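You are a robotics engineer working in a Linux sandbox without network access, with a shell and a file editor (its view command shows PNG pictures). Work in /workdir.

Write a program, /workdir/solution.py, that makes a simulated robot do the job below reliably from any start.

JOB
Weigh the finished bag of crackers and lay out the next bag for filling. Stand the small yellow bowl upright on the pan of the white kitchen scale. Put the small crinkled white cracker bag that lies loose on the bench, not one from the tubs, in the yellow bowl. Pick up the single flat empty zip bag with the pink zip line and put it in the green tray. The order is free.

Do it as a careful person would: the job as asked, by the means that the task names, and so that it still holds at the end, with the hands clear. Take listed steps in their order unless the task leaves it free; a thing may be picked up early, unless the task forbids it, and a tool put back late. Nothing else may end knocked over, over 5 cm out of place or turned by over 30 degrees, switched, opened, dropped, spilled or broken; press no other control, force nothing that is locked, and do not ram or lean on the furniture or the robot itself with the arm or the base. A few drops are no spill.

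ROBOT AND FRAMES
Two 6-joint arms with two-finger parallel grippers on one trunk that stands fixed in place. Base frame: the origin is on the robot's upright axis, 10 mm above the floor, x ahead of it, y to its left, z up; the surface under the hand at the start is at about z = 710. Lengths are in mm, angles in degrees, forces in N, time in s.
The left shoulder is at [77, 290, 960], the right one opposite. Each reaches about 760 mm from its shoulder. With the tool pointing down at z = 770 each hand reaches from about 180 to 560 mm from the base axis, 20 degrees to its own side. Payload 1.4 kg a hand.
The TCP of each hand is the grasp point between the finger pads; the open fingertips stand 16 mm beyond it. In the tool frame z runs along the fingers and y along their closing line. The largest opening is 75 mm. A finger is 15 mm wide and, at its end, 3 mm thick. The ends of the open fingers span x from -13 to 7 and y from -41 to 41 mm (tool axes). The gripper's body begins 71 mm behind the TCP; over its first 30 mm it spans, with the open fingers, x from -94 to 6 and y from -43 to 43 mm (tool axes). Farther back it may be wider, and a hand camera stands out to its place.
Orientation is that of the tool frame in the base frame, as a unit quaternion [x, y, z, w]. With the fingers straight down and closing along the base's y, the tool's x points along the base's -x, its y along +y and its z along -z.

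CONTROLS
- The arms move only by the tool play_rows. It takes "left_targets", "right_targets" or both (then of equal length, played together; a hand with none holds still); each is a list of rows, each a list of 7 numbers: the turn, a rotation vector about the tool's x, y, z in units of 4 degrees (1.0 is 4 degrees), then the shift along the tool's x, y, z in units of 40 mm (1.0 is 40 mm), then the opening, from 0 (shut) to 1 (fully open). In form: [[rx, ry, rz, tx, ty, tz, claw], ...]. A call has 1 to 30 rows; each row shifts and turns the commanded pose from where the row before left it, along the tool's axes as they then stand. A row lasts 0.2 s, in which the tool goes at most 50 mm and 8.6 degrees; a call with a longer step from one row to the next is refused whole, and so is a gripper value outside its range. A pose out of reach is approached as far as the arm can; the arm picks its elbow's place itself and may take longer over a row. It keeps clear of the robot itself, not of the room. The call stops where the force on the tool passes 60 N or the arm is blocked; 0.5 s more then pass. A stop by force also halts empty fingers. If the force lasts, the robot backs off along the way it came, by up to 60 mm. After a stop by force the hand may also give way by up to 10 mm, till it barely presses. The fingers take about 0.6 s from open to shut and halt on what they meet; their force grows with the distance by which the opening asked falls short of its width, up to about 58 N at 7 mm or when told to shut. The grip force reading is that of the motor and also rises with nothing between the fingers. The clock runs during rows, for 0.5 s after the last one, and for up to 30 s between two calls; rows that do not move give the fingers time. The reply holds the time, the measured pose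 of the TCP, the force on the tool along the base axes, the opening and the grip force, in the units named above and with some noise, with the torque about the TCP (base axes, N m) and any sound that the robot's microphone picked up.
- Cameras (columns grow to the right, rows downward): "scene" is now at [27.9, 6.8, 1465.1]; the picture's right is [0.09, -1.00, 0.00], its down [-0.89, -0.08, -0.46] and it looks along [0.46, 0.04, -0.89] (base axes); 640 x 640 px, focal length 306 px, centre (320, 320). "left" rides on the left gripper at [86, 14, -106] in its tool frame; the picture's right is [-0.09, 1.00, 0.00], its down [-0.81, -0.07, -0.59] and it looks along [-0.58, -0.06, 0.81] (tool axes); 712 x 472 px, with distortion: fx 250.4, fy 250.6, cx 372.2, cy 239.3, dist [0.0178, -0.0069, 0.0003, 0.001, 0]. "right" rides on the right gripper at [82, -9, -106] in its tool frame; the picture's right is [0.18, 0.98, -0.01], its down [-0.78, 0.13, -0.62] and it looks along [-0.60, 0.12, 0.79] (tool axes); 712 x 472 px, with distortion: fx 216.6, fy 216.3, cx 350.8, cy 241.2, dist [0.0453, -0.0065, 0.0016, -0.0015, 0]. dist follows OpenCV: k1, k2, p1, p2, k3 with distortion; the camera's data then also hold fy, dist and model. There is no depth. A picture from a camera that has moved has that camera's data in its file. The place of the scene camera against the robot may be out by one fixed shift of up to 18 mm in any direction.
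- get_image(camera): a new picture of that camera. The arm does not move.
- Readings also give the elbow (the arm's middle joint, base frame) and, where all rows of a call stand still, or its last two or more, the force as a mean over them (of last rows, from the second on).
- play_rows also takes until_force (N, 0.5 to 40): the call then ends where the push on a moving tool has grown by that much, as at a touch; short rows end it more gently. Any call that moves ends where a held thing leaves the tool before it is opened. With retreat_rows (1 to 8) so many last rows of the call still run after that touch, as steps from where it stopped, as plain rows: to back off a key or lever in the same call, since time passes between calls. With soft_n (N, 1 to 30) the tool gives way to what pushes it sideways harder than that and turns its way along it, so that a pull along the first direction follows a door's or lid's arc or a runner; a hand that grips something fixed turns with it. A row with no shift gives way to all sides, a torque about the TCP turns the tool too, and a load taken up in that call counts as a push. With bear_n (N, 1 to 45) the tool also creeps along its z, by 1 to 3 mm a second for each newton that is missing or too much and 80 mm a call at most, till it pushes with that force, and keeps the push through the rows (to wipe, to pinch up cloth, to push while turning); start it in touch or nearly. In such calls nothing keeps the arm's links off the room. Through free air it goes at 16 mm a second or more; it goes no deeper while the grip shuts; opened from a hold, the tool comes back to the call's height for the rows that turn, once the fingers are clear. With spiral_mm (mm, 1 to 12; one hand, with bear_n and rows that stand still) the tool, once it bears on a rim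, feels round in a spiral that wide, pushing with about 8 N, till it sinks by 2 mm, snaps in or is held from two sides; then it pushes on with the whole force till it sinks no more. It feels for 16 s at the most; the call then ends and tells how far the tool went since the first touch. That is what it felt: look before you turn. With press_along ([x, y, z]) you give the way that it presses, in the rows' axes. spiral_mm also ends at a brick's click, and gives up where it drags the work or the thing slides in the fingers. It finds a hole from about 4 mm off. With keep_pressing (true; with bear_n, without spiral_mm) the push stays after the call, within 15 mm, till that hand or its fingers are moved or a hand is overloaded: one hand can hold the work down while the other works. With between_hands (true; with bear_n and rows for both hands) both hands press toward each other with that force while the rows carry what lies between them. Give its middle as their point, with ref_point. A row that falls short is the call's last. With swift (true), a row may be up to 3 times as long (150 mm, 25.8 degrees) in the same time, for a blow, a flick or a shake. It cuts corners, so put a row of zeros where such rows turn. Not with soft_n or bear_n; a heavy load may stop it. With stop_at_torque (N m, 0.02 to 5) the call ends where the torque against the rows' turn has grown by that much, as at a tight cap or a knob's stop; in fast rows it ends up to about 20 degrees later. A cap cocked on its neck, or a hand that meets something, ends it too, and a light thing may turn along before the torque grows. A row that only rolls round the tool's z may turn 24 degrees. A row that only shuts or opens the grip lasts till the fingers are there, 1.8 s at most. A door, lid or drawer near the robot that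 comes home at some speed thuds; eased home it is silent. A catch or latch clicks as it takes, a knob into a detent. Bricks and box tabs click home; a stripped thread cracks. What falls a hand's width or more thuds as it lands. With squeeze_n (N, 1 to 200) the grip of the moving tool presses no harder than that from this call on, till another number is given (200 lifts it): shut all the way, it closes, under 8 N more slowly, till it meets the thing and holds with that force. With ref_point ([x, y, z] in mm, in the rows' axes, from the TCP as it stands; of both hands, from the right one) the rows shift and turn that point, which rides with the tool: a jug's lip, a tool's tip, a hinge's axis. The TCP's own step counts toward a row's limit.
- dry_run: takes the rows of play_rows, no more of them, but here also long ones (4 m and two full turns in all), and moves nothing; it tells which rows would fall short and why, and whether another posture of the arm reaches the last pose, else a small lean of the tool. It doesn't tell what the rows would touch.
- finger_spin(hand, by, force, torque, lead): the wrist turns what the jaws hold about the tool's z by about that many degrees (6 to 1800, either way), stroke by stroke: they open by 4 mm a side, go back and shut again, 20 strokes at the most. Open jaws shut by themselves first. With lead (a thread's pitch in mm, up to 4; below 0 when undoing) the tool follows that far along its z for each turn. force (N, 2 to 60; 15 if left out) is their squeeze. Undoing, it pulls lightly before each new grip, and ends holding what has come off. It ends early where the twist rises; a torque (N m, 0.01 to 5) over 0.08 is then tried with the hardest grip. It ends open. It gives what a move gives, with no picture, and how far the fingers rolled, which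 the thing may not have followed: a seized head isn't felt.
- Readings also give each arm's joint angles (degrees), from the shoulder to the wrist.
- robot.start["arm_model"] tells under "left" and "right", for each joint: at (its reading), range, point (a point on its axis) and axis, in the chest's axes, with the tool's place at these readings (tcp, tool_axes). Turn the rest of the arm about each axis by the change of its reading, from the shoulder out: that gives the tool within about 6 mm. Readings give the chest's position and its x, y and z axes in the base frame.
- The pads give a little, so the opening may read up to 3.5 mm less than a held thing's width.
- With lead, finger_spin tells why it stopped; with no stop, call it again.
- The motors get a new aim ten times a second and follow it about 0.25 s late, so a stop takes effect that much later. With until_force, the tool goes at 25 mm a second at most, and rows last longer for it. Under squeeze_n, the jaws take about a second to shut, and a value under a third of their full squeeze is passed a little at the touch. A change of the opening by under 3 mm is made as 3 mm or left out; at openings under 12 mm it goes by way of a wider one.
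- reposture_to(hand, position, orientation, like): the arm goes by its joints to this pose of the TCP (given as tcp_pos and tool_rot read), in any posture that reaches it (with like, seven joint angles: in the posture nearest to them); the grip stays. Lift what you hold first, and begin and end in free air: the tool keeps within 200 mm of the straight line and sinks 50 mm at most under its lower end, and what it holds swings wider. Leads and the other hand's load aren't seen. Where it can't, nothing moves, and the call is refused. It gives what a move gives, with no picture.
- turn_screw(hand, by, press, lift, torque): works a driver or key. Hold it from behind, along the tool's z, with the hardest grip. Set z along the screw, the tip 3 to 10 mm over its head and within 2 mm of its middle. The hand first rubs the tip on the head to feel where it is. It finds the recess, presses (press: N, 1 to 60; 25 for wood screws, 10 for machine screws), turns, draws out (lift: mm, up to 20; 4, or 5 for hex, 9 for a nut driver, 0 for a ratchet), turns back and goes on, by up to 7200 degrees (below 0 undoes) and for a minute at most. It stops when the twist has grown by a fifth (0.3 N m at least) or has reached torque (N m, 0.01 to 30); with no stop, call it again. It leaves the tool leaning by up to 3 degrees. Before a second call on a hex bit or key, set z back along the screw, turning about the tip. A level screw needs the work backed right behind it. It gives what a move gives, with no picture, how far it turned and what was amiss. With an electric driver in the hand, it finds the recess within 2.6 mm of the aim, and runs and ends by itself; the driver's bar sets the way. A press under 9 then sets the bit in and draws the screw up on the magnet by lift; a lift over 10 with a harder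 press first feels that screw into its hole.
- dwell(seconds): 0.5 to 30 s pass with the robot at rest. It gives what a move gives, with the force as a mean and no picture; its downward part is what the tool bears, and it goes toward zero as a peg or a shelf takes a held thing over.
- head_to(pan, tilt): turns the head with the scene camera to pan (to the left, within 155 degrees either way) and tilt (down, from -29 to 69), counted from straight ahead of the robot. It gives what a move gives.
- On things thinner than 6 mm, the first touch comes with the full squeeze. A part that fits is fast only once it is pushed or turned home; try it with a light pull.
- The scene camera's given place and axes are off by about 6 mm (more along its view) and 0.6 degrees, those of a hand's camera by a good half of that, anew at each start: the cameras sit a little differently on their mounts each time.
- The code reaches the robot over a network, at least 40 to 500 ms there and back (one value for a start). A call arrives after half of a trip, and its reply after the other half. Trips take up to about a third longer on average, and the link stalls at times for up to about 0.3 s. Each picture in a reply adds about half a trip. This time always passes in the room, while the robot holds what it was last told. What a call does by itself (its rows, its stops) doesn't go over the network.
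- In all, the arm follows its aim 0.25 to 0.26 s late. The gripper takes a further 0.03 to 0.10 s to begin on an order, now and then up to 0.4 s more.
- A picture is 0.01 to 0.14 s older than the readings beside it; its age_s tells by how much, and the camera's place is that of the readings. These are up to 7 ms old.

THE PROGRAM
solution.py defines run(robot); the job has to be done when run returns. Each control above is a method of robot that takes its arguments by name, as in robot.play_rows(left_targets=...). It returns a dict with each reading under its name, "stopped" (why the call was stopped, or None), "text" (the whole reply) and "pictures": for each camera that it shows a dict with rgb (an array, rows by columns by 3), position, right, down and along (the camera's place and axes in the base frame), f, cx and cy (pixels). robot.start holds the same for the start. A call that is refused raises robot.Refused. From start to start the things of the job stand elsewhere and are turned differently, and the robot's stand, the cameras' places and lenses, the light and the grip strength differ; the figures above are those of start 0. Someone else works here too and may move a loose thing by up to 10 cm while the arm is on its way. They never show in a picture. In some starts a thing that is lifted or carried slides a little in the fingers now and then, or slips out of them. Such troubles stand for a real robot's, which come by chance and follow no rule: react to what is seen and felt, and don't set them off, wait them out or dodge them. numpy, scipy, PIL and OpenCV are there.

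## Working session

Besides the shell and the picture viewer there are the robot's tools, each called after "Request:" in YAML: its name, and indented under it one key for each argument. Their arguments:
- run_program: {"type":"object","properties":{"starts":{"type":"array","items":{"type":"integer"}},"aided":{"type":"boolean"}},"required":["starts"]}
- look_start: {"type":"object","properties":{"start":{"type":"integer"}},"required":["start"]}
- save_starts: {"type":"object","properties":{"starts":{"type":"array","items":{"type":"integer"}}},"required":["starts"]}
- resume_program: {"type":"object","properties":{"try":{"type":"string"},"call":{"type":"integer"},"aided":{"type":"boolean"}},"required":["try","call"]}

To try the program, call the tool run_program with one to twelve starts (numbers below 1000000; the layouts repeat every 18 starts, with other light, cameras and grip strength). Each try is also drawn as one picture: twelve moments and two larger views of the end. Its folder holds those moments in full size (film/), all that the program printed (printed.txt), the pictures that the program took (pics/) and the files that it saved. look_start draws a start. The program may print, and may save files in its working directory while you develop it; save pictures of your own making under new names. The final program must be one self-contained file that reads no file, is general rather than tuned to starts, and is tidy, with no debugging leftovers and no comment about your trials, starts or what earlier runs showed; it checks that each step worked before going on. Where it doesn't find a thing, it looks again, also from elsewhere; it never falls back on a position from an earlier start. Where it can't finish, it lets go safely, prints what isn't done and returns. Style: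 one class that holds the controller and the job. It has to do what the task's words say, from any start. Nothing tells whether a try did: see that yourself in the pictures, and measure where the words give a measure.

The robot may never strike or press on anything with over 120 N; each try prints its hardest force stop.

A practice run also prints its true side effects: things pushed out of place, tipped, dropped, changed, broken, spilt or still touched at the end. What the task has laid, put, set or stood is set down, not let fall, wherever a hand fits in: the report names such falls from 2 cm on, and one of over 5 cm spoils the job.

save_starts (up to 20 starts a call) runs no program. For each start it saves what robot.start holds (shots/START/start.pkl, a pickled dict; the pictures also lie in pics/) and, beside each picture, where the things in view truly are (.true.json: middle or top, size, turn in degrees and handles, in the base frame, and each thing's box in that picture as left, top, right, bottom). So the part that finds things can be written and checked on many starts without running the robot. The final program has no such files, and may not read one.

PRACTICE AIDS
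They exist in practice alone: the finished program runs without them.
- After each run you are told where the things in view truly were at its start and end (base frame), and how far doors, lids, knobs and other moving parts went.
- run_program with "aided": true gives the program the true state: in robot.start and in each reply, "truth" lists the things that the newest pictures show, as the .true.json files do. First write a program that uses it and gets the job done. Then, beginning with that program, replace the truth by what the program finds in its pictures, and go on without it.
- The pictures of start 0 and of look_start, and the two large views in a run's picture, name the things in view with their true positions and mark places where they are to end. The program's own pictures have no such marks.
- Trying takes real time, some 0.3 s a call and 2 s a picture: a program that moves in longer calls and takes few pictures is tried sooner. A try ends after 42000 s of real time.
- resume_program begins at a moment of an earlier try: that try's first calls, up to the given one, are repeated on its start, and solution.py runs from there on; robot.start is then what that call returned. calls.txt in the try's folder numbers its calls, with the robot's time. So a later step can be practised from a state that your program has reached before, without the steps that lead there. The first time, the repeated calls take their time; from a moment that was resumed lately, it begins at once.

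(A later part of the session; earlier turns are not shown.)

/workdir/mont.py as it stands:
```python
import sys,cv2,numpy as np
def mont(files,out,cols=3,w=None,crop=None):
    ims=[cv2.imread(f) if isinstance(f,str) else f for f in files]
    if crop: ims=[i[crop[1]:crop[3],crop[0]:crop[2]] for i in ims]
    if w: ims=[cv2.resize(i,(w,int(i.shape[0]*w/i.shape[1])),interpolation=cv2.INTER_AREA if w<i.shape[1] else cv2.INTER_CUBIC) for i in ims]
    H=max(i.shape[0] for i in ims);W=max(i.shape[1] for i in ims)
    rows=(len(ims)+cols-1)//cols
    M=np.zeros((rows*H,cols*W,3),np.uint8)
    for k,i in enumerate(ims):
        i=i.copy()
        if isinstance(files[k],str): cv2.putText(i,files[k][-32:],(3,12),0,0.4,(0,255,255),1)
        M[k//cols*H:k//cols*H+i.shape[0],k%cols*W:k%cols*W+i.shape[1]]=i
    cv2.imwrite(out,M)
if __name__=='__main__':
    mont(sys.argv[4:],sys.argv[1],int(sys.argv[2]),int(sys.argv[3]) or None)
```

View /workdir/tmp/a.png

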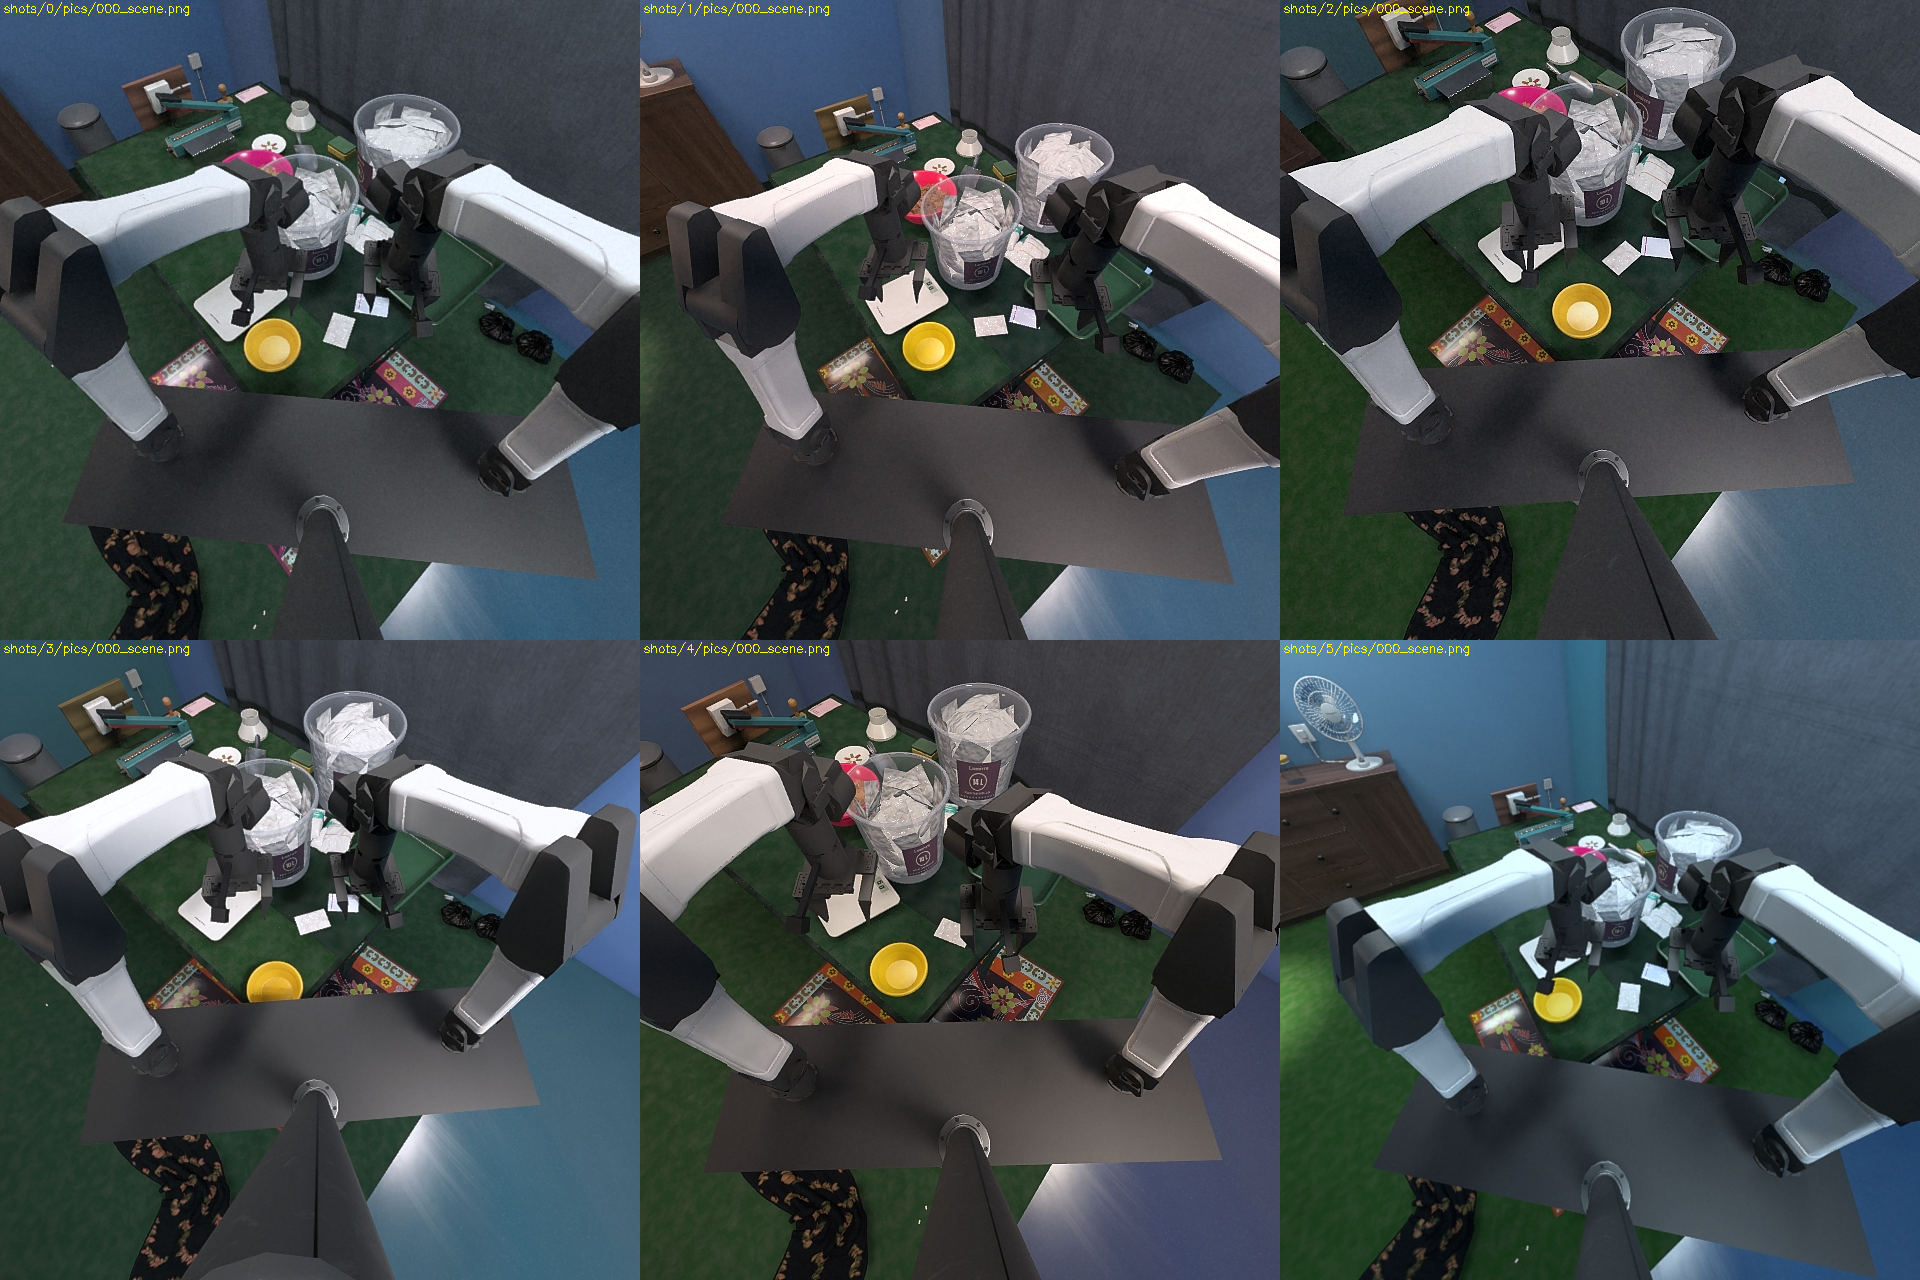

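View /workdir/tmp/b.png

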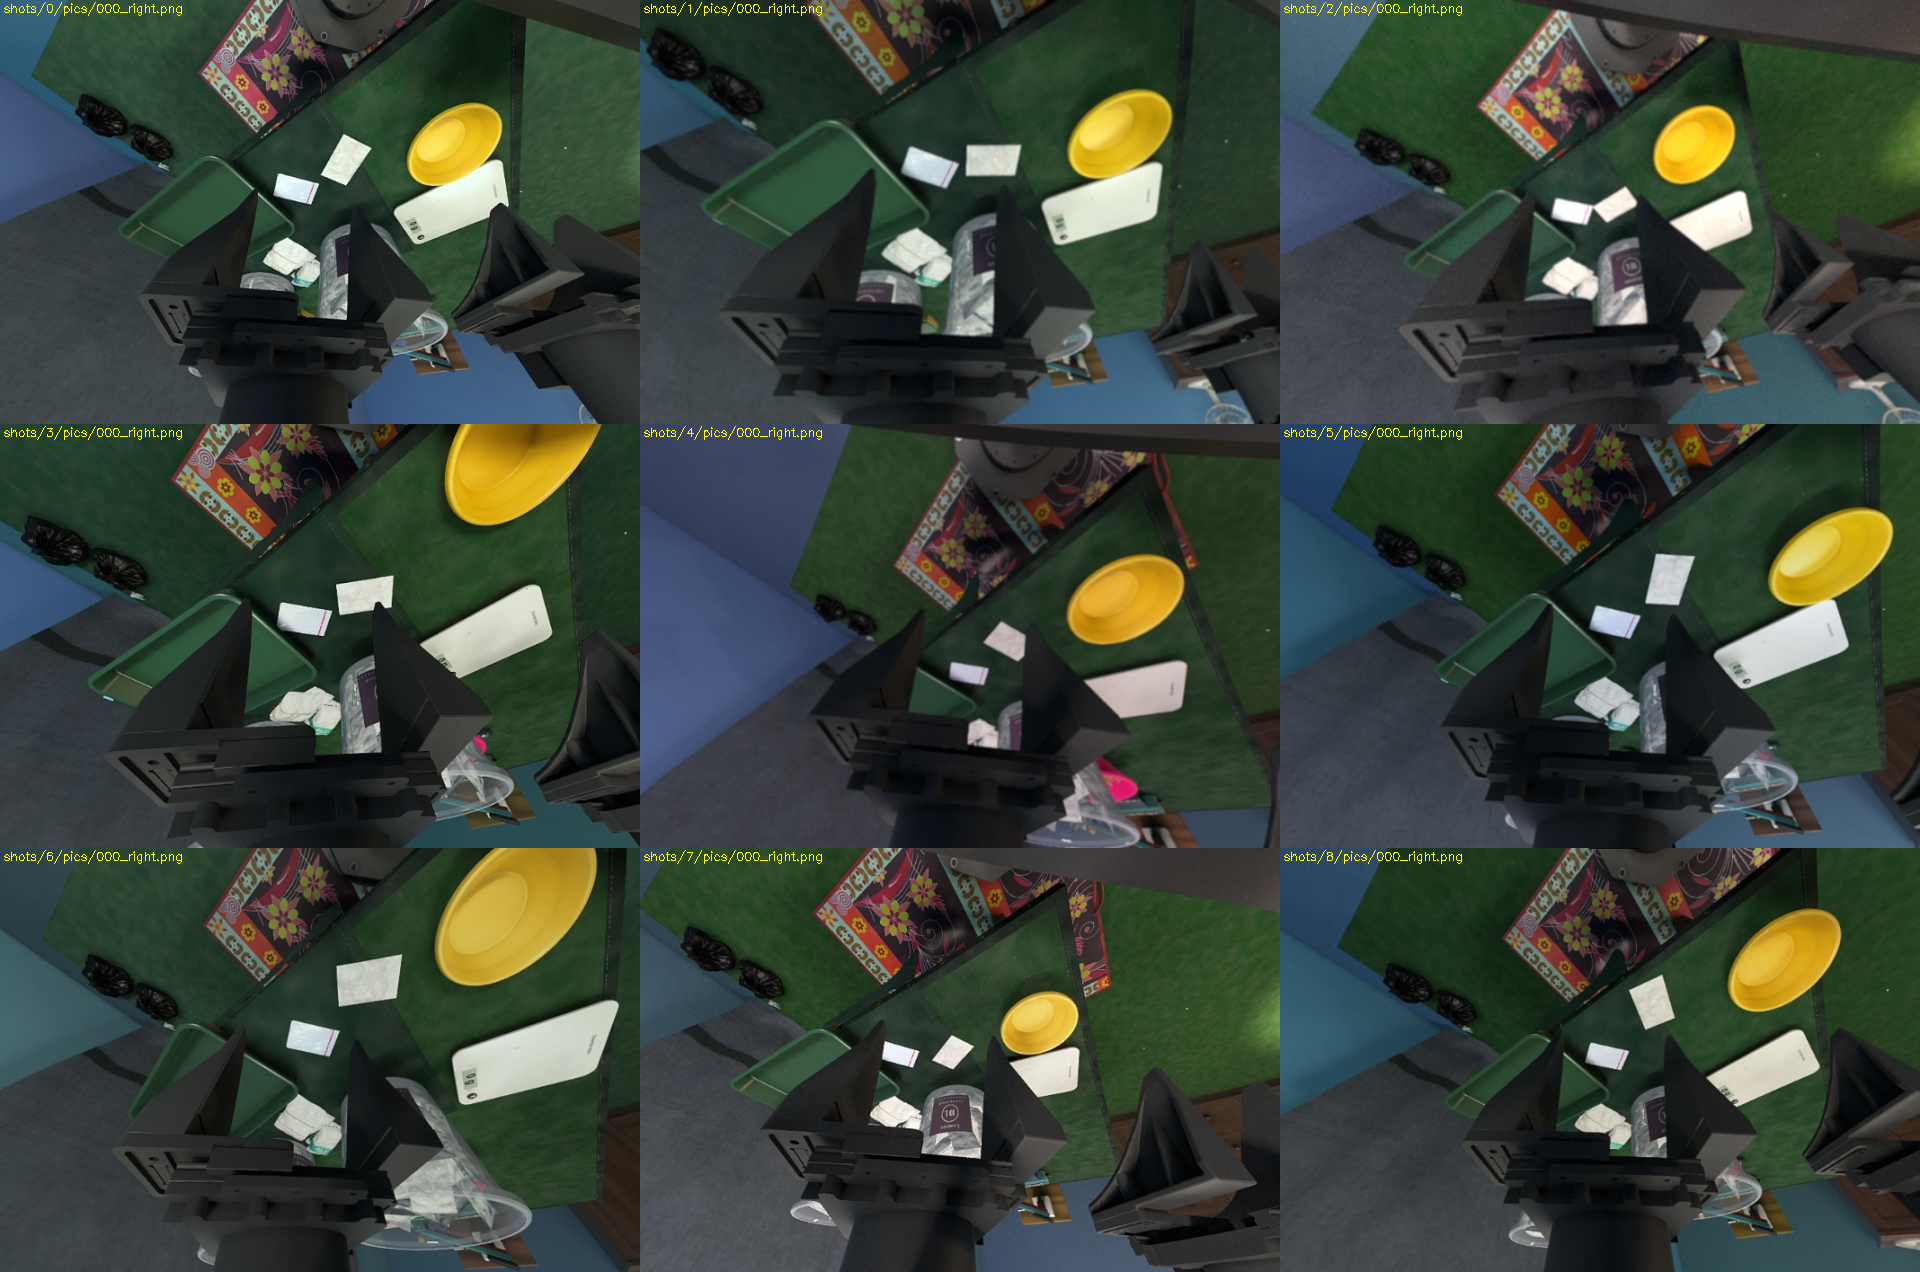

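View /workdir/tmp/c.png

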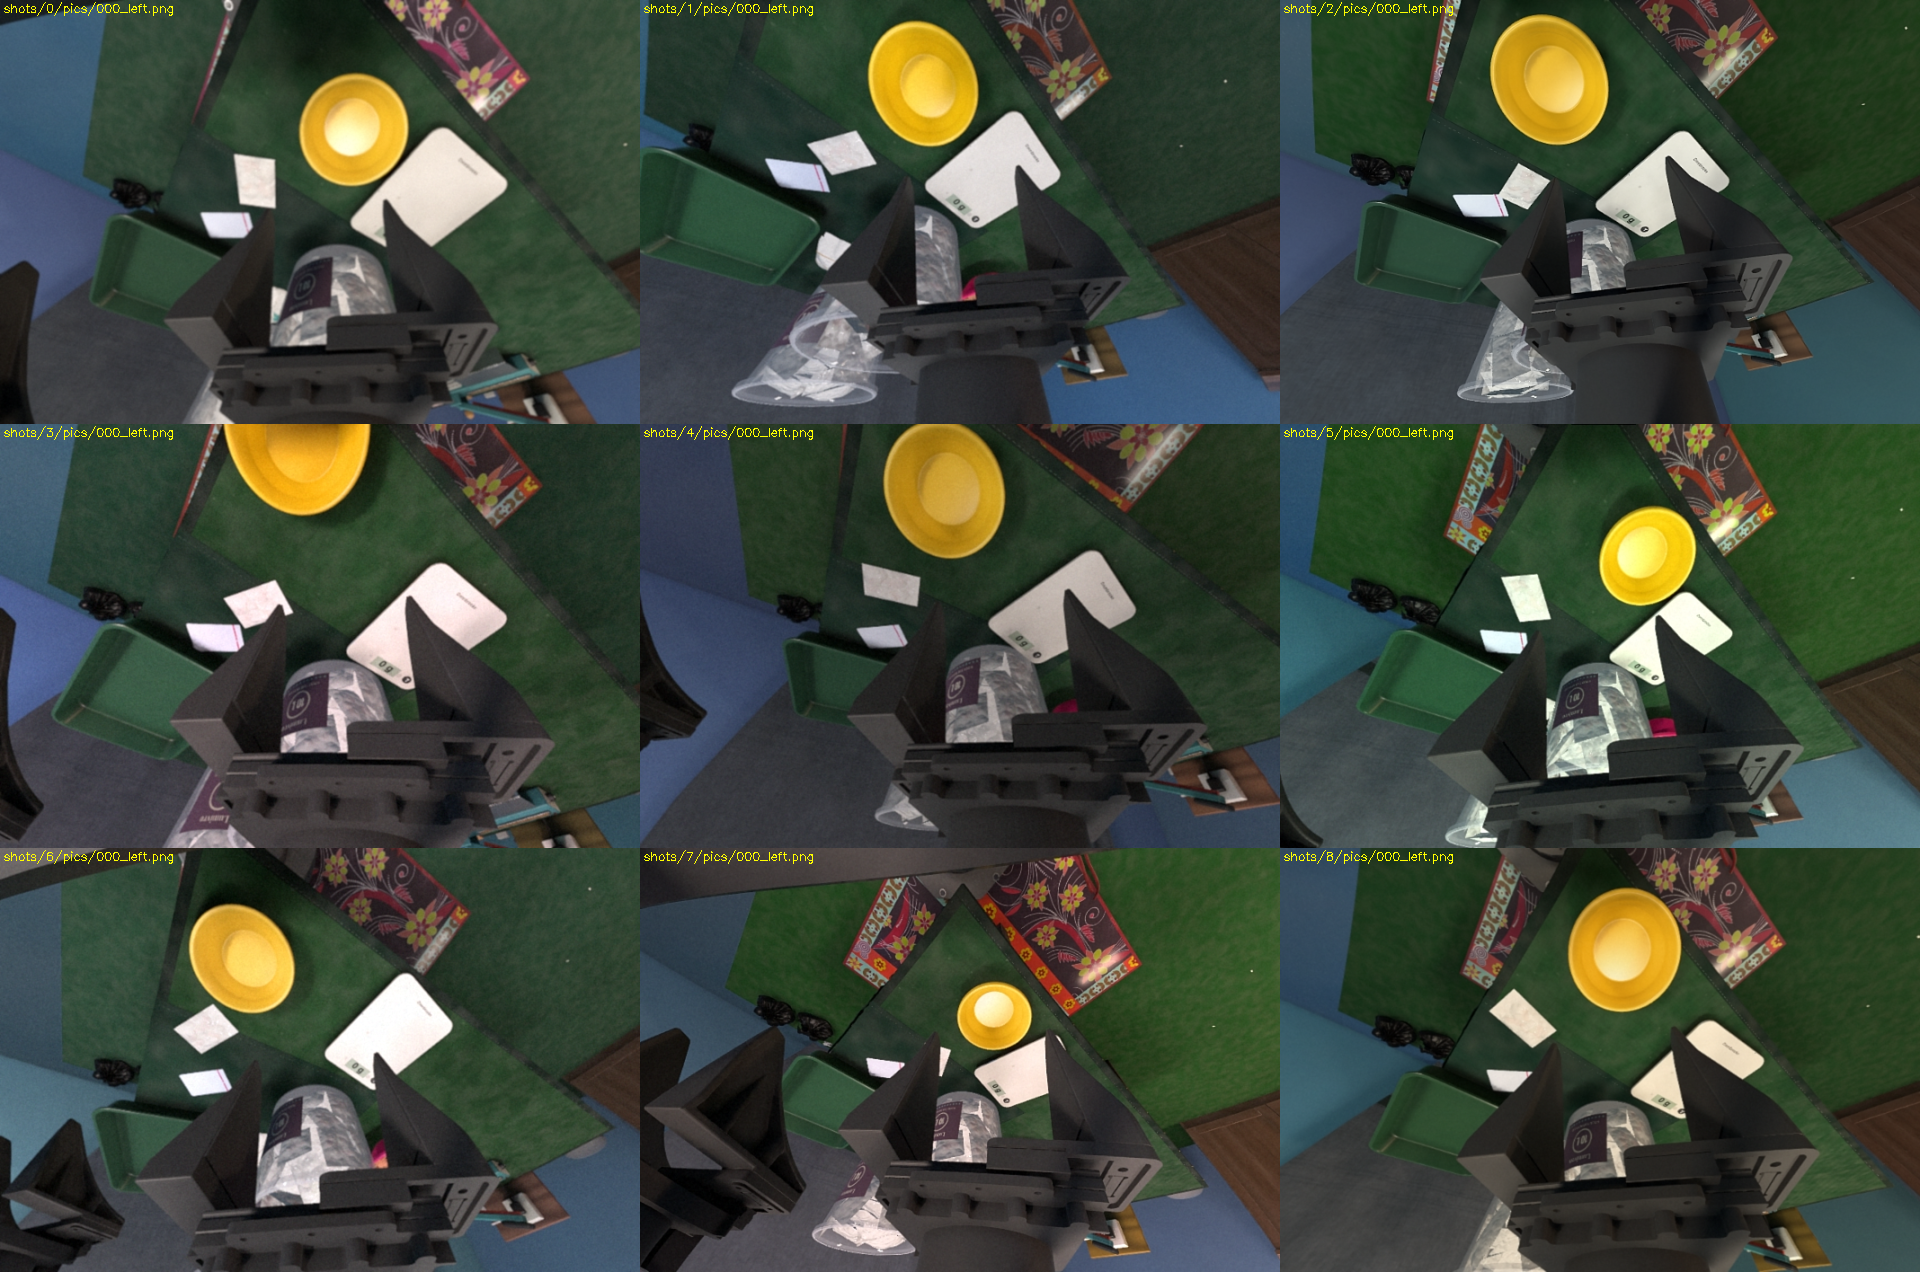

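```bash
cd /workdir; cat > solution.py <<'E'
import numpy as np, pickle, time
from scipy.spatial.transform import Rotation as Rot

def rows_between(p0,R0,p1,R1,claw,step=30,ang=6):
    n=int(max(1,np.ceil(np.linalg.norm(p1-p0)/step),np.ceil(np.degrees((R0.inv()*R1).magnitude())/ang)))
    return rows_n(p0,R0,p1,R1,claw,n)
def rows_n(p0,R0,p1,R1,claw,n):
    rv=(R0.inv()*R1).as_rotvec()/n
    R=R0;out=[]
    for i in range(n):
        out.append([*(np.degrees(rv)/4),*(R.inv().apply((p1-p0)/n)/40),claw])
        R=R*Rot.from_rotvec(rv)
    return [[float(v) for v in r] for r in out]
def run(robot):
    s=robot.start
    print(s.keys())
    print([m for m in dir(robot) if not m.startswith('_')])
    P={h:np.array(s[h+'_tcp_pos']) for h in('left','right')}
    R={h:Rot.from_quat(s[h+'_tool_rot']) for h in('left','right')}
    D=Rot.from_quat([0,1,0,0])
    T={'left':(np.array([270,400,1000.]),Rot.from_euler('z',0,degrees=True)*D),'right':(np.array([270,-400,1000.]),D)}
    rows={h+'_targets':rows_n(P[h],R[h],*T[h],1,12) for h in P}
    r=robot.dry_run(**rows); print(r)
    r=robot.play_rows(**rows); print(r['text'],r.keys(),r['pictures'].keys())
    r=robot.dwell(seconds=1); print(r['text'])
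    log=[]
    for c in('scene','left','right'):
        r=robot.get_image(camera=c); print(r['text'],r.keys()); log.append(r)
    r=robot.play_rows(right_targets=[[0,0,0,0,0,0,1]]*2); print(r['text'])
    r=robot.play_rows(right_targets=[[0,0,0,0,0,0,0]]*2); print(r['text'])
    r=robot.get_image(camera='right'); log.append(r)
    r=robot.dry_run(right_targets=[[0,0,0,-20,0,0,1]]); print(r)
    r=robot.head_to(pan=0,tilt=40); print(r['text'],r['pictures'].keys()); log.append(r)
    r=robot.get_image(camera='scene'); log.append(r)
    # look at each other
    for h in P: P[h],R[h]=T[h]
    T={'left':(np.array([300,150,950.]),Rot.from_euler('z',-90,degrees=True)*Rot.from_euler('y',-30,degrees=True)*D),'right':(np.array([300,-100,950.]),D)}
    rows={h+'_targets':rows_n(P[h],R[h],*T[h],1,20) for h in P}
    r=robot.dry_run(**rows); print(r)
    r=robot.play_rows(**rows); print(r['text'])
    for c in('scene','left','right'):
        r=robot.get_image(camera=c); log.append(r)
    pickle.dump(log,open('log.pkl','wb'))
E
```

```text
(no output)
```

Request:
run_program:
  starts: [0]
  aided: true

```text
start 0: the program ran to its end; ended at 15 s after 17 calls; force stops 0; side effects: none; picture: runs/003_start0/film.png
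truly, at the start (base frame, mm): small yellow bowl middle [313.0, 155.0, 734.0], turned 42.0 degrees; kitchen scale pan top [439.0, 282.0, 728.0], turned 49.0 degrees; fresh cracker bag middle [383.0, -12.0, 720.0], turned -104.0 degrees; weighing bowl top [313.0, 155.0, 714.0], turned 42.0 degrees; empty zip bag middle [473.0, -99.0, 711.0], its own corners [[437.0, -142.0, 711.0], [499.0, -149.0, 711.0], [509.0, -58.0, 711.0], [448.0, -51.0, 711.0]], 100% lying open; green tray top [599.0, -285.0, 714.0], turned 136.0 degrees; mixed cracker bag middle [550.0, 84.0, 863.0], turned -85.0 degrees; mixed cracker bag middle [560.0, 160.0, 876.0], turned -121.0 degrees; mixed cracker bag middle [585.0, 101.0, 908.0], turned 110.0 degrees; mixed cracker bag middle [559.0, 142.0, 811.0], turned -128.0 degrees; mixed cracker bag middle [588.0, 31.0, 890.0], turned 16.0 degrees; mixed cracker bag middle [606.0, 125.0, 898.0], turned -135.0 degrees; kitchen scale middle [452.0, 270.0, 719.0], turned 49.0 degrees; mixed cracker bag middle [620.0, 195.0, 899.0], turned -154.0 degrees; mixed cracker bag middle [598.0, 12.0, 851.0], turned 154.0 degrees; mixed cracker bag middle [628.0, 75.0, 897.0], turned -41.0 degrees
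truly, at the end (base frame, mm): small yellow bowl middle [313.0, 155.0, 734.0], turned 42.0 degrees; kitchen scale pan top [439.0, 282.0, 728.0], turned 49.0 degrees; fresh cracker bag middle [383.0, -12.0, 720.0], turned -104.0 degrees; weighing bowl top [313.0, 155.0, 714.0], turned 42.0 degrees; empty zip bag middle [473.0, -99.0, 711.0], its own corners [[437.0, -142.0, 711.0], [499.0, -149.0, 711.0], [509.0, -58.0, 711.0], [448.0, -51.0, 711.0]], 100% lying open; green tray top [599.0, -285.0, 714.0], turned 136.0 degrees; mixed cracker bag middle [560.0, 160.0, 876.0], turned -121.0 degrees; mixed cracker bag middle [550.0, 84.0, 863.0], turned -85.0 degrees; mixed cracker bag middle [585.0, 101.0, 908.0], turned 110.0 degrees; mixed cracker bag middle [559.0, 142.0, 811.0], turned -128.0 degrees; kitchen scale middle [452.0, 270.0, 719.0], turned 49.0 degrees; mixed cracker bag middle [606.0, 125.0, 898.0], turned -135.0 degrees; mixed cracker bag middle [557.0, 71.0, 813.0], turned -68.0 degrees; mixed cracker bag middle [588.0, 31.0, 890.0], turned 16.0 degrees; mixed cracker bag middle [606.0, 166.0, 850.0], turned -123.0 degrees; mixed cracker bag middle [620.0, 195.0, 899.0], turned -154.0 degrees
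truly, parts that move: kitchen scale tare button slides from 0 (shut) to 2 (open) mm: -0 at the start, -0 to -0 on the way, -0 at the end
, 'yaw': 49.0, 'tilt': 0, 'foot_top_z': [710.0, 728.0]}, {'name': 'mixed cracker bag', 'centre': [560.0, 160.0, 876.0], 'size': [62.0, 92.0, 20.0], 'yaw': -121.0, 'tilt': 102, 'foot_top_z': [826.0, 926.0]}, {'name': 'kitchen scale tare button', 'centre': [553.0, 256.0, 729.0], 'handles': [[553.0, 256.0, 731.0]], 'moves': 'slides', 'axis': [0.0, 0.0, -1.0], 'now': -0.0, 'shut_open': [0.0, 2.0]}, {'name': 'mixed cracker bag', 'centre': [620.0, 195.0, 899.0], 'size': [62.0, 92.0, 20.0], 'yaw': -154.0, 'tilt': 97, 'foot_top_z': [848.0, 949.0]}, {'name': 'mixed cracker bag', 'centre': [610.0, 195.0, 841.0], 'size': [62.0, 92.0, 20.0], 'yaw': -167.0, 'tilt': 102, 'foot_top_z': [786.0, 896.0]}, {'name': 'hanging edge of the table cloth', 'centre': [446.0, -247.0, 653.0], 'corners': [[613.0, -410.0, 690.0], [280.0, -83.0, 690.0], [279.0, -85.0, 560.0], [612.0, -410.0, 665.0]], 'top_z': 691.0, 'own_corners': [[289.0, -95.0, 491.0], [612.0, -410.0, 665.0], [613.0, -410.0, 690.0], [280.0, -83.0, 690.0]], 'lies_open': 0.37}, {'name': 'mixed cracker bag', 'centre': [606.0, 166.0, 850.0], 'size': [62.0, 92.0, 20.0], 'yaw': -123.0, 'tilt': 74, 'foot_top_z': [796.0, 904.0]}, {'name': 'mixed cracker bag', 'centre': [559.0, 142.0, 811.0], 'size': [62.0, 92.0, 20.0], 'yaw': -128.0, 'tilt': 110, 'foot_top_z': [757.0, 865.0]}, {'name': 'mixed cracker bag', 'centre': [606.0, 125.0, 898.0], 'size': [62.0, 92.0, 20.0], 'yaw': -135.0, 'tilt': 21, 'foot_top_z': [869.0, 927.0]}, {'name': 'mixed cracker bag', 'centre': [585.0, 101.0, 908.0], 'size': [62.0, 92.0, 20.0], 'yaw': 110.0, 'tilt': 45, 'foot_top_z': [867.0, 948.0]}], 'pictures': {}}
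time: 14.1
left_tcp_pos: [300.7, 153.0, 952.3]
left_tool_rot: [0.682, 0.684, -0.18, 0.185]
left_wrist_force: [-1.1, 1.1, 0.2]
left_ft_torque: [0.05, 0.01, 0.06]
left_finger_gap: 74.9
left_grasp_force: 0.1
left_joint angles: [23.1, -5.8, 0.0, 116.8, 55.8, 62.9, -63.5]
left_elbow: [54.2, 303.0, 1223.1]
right_tcp_pos: [297.6, -103.0, 950.1]
right_tool_rot: [-0.001, 1.0, 0.002, -0.004]
right_wrist_force: [-3.1, -1.9, -2.1]
right_ft_torque: [0.01, 0.03, 0.04]
right_finger_gap: 74.9
right_grasp_force: 0.0
right_joint angles: [34.8, 16.2, 0.0, 93.0, 71.1, 89.5, 34.7]
right_elbow: [137.1, -247.1, 1214.0]
left joints allow a turn about the tool's z of: [50.0, -190.0]
right joints allow a turn about the tool's z of: [80.0, -160.0]
chest position: [0.0, -0.1, 960.0]
chest axes: [[1.0, 0.0, 0.0], [0.0, 1.0, 0.0], [0.0, 0.0, 1.0]]
head pan, tilt: [0.0, 39.9]
```

```bash
cd /workdir/runs/003_start0; ls . pics film; cat calls.txt | cut -c1-200; cut -c1-700 printed.txt | grep -v "chest\|head pan\|torque" | head -90
```

```text
.:
calls.txt
film
film.png
log.pkl
pics
printed.txt
solution.py

film:
00_0s.png
01_0s.png
02_5s.png
03_5s.png
04_5s.png
05_9s.png
06_9s.png
07_14s.png
08_14s.png
09_14s.png
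10_15s.png
11_15s.png

pics:
000_left.json
000_left.png
000_right.json
000_right.png
000_scene.json
000_scene.png
004_scene.json
004_scene.png
005_left.json
005_left.png
006_right.json
006_right.png
009_right.json
009_right.png
012_scene.json
012_scene.png
015_scene.json
015_scene.png
016_left.json
016_left.png
017_right.json
017_right.png
1 0.1 s dry_run
2 3.1 s play_rows
3 4.7 s dwell
4 4.8 s get_image
5 5.0 s get_image
6 5.1 s get_image
7 6.2 s play_rows
8 7.6 s play_rows
9 7.7 s get_image
10 7.8 s dry_run
11 9.2 s head_to
12 9.3 s get_image
13 9.5 s dry_run
14 14.1 s play_rows
15 14.2 s get_image
16 14.3 s get_image
17 14.5 s get_image
['Refused', 'start']
{'stopped': None, 'text': 'every row is in reach', 'every row is in reach': '', 'truth': [{'name': 'small yellow bowl', 'centre': [313.0, 155.0, 734.0], 'size': [142.0, 142.0, 48.0], 'yaw': 42.0, 'tilt': 0, 'foot_top_z': [710.0, 758.0]}, {'name': 'kitchen scale pan', 'top': [439.0, 282.0, 728.0], 'size': [146.0, 140.0], 'yaw': 49.0}, {'name': 'fresh cracker bag', 'centre': [383.0, -12.0, 720.0], 'size': [62.0, 92.0, 20.0], 'yaw': -104.0, 'tilt': 0, 'foot_top_z': [710.0, 730.0]}, {'name': 'weighing bowl', 'top': [313.0, 155.0, 714.0], 'size': [63.0, 63.0], 'yaw': 42.0}, {'name': 'empty zip bag', 'centre': [473.0, -99.0, 711.0], 'corners': [[509.0, -58.0, 711.0], [448.0, -51.0, 711.0], [437.0,
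time: 3.1
left_tcp_pos: [268.5, 399.9, 1000.0]
left_tool_rot: [-0.002, 1.0, 0.005, 0.0]
left_wrist_force: [-4.7, -1.6, -2.5]
left_finger_gap: 74.9
left_grasp_force: 0.1
left_joint angles: [-21.3, -0.3, 0.0, 100.4, 79.6, 90.5, -21.1]
left_elbow: [77.0, 307.0, 1223.9]
right_tcp_pos: [267.2, -398.2, 1000.4]
right_tool_rot: [0.004, 1.0, -0.004, 0.0]
right_wrist_force: [-3.0, 1.0, -1.3]
right_finger_gap: 74.9
right_grasp_force: 0.0
right_joint angles: [-21.1, -0.6, 0.0, 100.5, 79.8, 90.4, -20.7]
right_elbow: [76.0, -306.2, 1224.1]
left joints allow a turn about the tool's z of: [100.0, -150.0]
right joints allow a turn about the tool's z of: [150.0, -100.0]
time: 4.7
left_tcp_pos: [268.6, 399.9, 1000.0]
left_tool_rot: [-0.003, 1.0, 0.005, 0.001]
left_wrist_force: [-3.0, -1.5, -2.4]
left_mean force: [-2.72, -1.48, -1.93]
left_finger_gap: 74.9
left_grasp_force: 0.1
left_joint angles: [-21.3, -0.3, 0.0, 100.4, 79.6, 90.5, -21.0]
left_elbow: [77.0, 307.0, 1223.9]
right_tcp_pos: [267.5, -398.6, 1000.0]
right_tool_rot: [0.003, 1.0, -0.004, -0.001]
right_wrist_force: [-2.2, 0.9, -2.1]
right_mean force: [-2.56, 2.03, -2.15]
right_finger_gap: 74.9
right_grasp_force: 0.1
right_joint angles: [-21.1, -0.4, 0.0, 100.5, 79.8, 90.4, -20.9]
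right_elbow: [76.9, -307.0, 1224.0]
taken dict_keys(['stopped', 'text', 'taken', 'truth', 'pictures'])
taken dict_keys(['stopped', 'text', 'taken', 'truth', 'pictures'])
taken dict_keys(['stopped', 'text', 'taken', 'truth', 'pictures'])
time: 6.2
left_tcp_pos: [268.6, 399.9, 1000.0]
left_tool_rot: [-0.003, 1.0, 0.005, 0.001]
left_wrist_force: [-2.3, -1.0, -2.6]
left_mean force: [-2.62, -1.22, -2.11]
left_finger_gap: 74.9
left_grasp_force: 0.0
left_joint angles: [-21.3, -0.3, 0.0, 100.4, 79.6, 90.5, -21.0]
left_elbow: [77.0, 307.0, 1223.9]
right_tcp_pos: [267.5, -398.6, 1000.0]
right_tool_rot: [0.003, 1.0, -0.004, -0.001]
right_wrist_force: [-2.4, 1.8, -2.5]
right_mean force: [-2.82, 1.93, -1.67]
right_finger_gap: 74.9
right_grasp_force: 0.1
right_joint angles: [-21.1, -0.4, 0.0, 100.5, 79.8, 90.4, -20.9]
right_elbow: [76.9, -307.0, 1224.0]
right joints allow a turn about the tool's z of: [150.0, -100.0]
time: 7.6
left_tcp_pos: [268.6, 400.0, 1000.0]
left_tool_rot: [-0.003, 1.0, 0.005, 0.001]
left_wrist_force: [-2.5, -1.1, -1.3]
left_mean force: [-2.94, -1.49, -2.09]
left_finger_gap: 74.9
left_grasp_force: 0.0
left_joint angles: [-21.3, -0.3, 0.0, 100.4, 79.6, 90.5, -21.0]
left_elbow: [77.0, 307.0, 1223.9]
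right_tcp_pos: [267.7, -398.6, 999.9]
right_tool_rot: [0.0, 1.0, -0.004, -0.001]
right_wrist_force: [-1.4, 1.8, -1.3]
right_mean force: [-2.35, 1.54, -1.51]
right_finger_gap: 0.0
right_grasp_force: 44.9
right_joint angles: [-21.1, -0.4, 0.0, 100.5, 79.8, 90.4, -21.1]
right_elbow: [76.9, -307.0, 1224.0]
right joints allow a turn about the tool's z of: [150.0, -100.0]
{'stopped': None, 'text': 'right hand would fall short: row 1 (row 1: joint 4 at its end (1 is at the shoulder); short by 666.0 mm and 0.0 degrees; no clear posture reaches the last pose from here)', 'right hand would fall short': 'row 1 (row 1: joint 4 at its end (1 is at the shoulder); short by 666.0 mm and 0.0 degrees; no clear posture reaches the last pose from here)', 'truth': [{'name': 'small yellow bowl', 'centre': [313.0, 155.0, 734.0], 'size': [142.0, 142.0, 48.0], 'yaw': 42.0, 'tilt': 0, 'foot_top_z': [710.0, 758.0]}, {'name': 'kitchen scale pan', 'top': [439.0, 282.0, 728.0], 'size': [146.0, 140.0], 'yaw': 49.0}, {'name': 'fresh cracker bag', 'centre': [383.0, -12.0, 720.0], 'size
time: 9.2
left_tcp_pos: [268.6, 400.0, 1000.0]
left_tool_rot: [-0.003, 1.0, 0.005, 0.001]
left_wrist_force: [-2.9, -1.1, -2.1]
left_finger_gap: 74.9
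left_grasp_force: 0.1
left_joint angles: [-21.3, -0.3, 0.0, 100.4, 79.6, 90.5, -21.0]
left_elbow: [77.0, 307.0, 1223.9]
right_tcp_pos: [267.7, -398.6, 1000.0]
right_tool_rot: [0.0, 1.0, -0.004, -0.001]
right_wrist_force: [-2.0, 1.4, -1.7]
right_finger_gap: 0.0
right_grasp_force: 44.8
right_joint angles: [-21.1, -0.4, 0.0, 100.5, 79.8, 90.4, -21.1]
```

```bash
cd /workdir/runs/003_start0; python3 -c "
import sys; sys.path.insert(0,'/workdir')
from mont import *
a=cv2.imread('pics/004_scene.png')[80:420,150:540]; a=cv2.resize(a,None,fx=2.4,fy=2.4,interpolation=cv2.INTER_CUBIC)
b=cv2.imread('pics/015_scene.png')[250:590,130:520]; b=cv2.resize(b,None,fx=2.4,fy=2.4,interpolation=cv2.INTER_CUBIC)
mont([a,b,'pics/009_right.png','pics/016_left.png'],'/workdir/tmp/a.png',2,936)"
```

```text
(no output)
```

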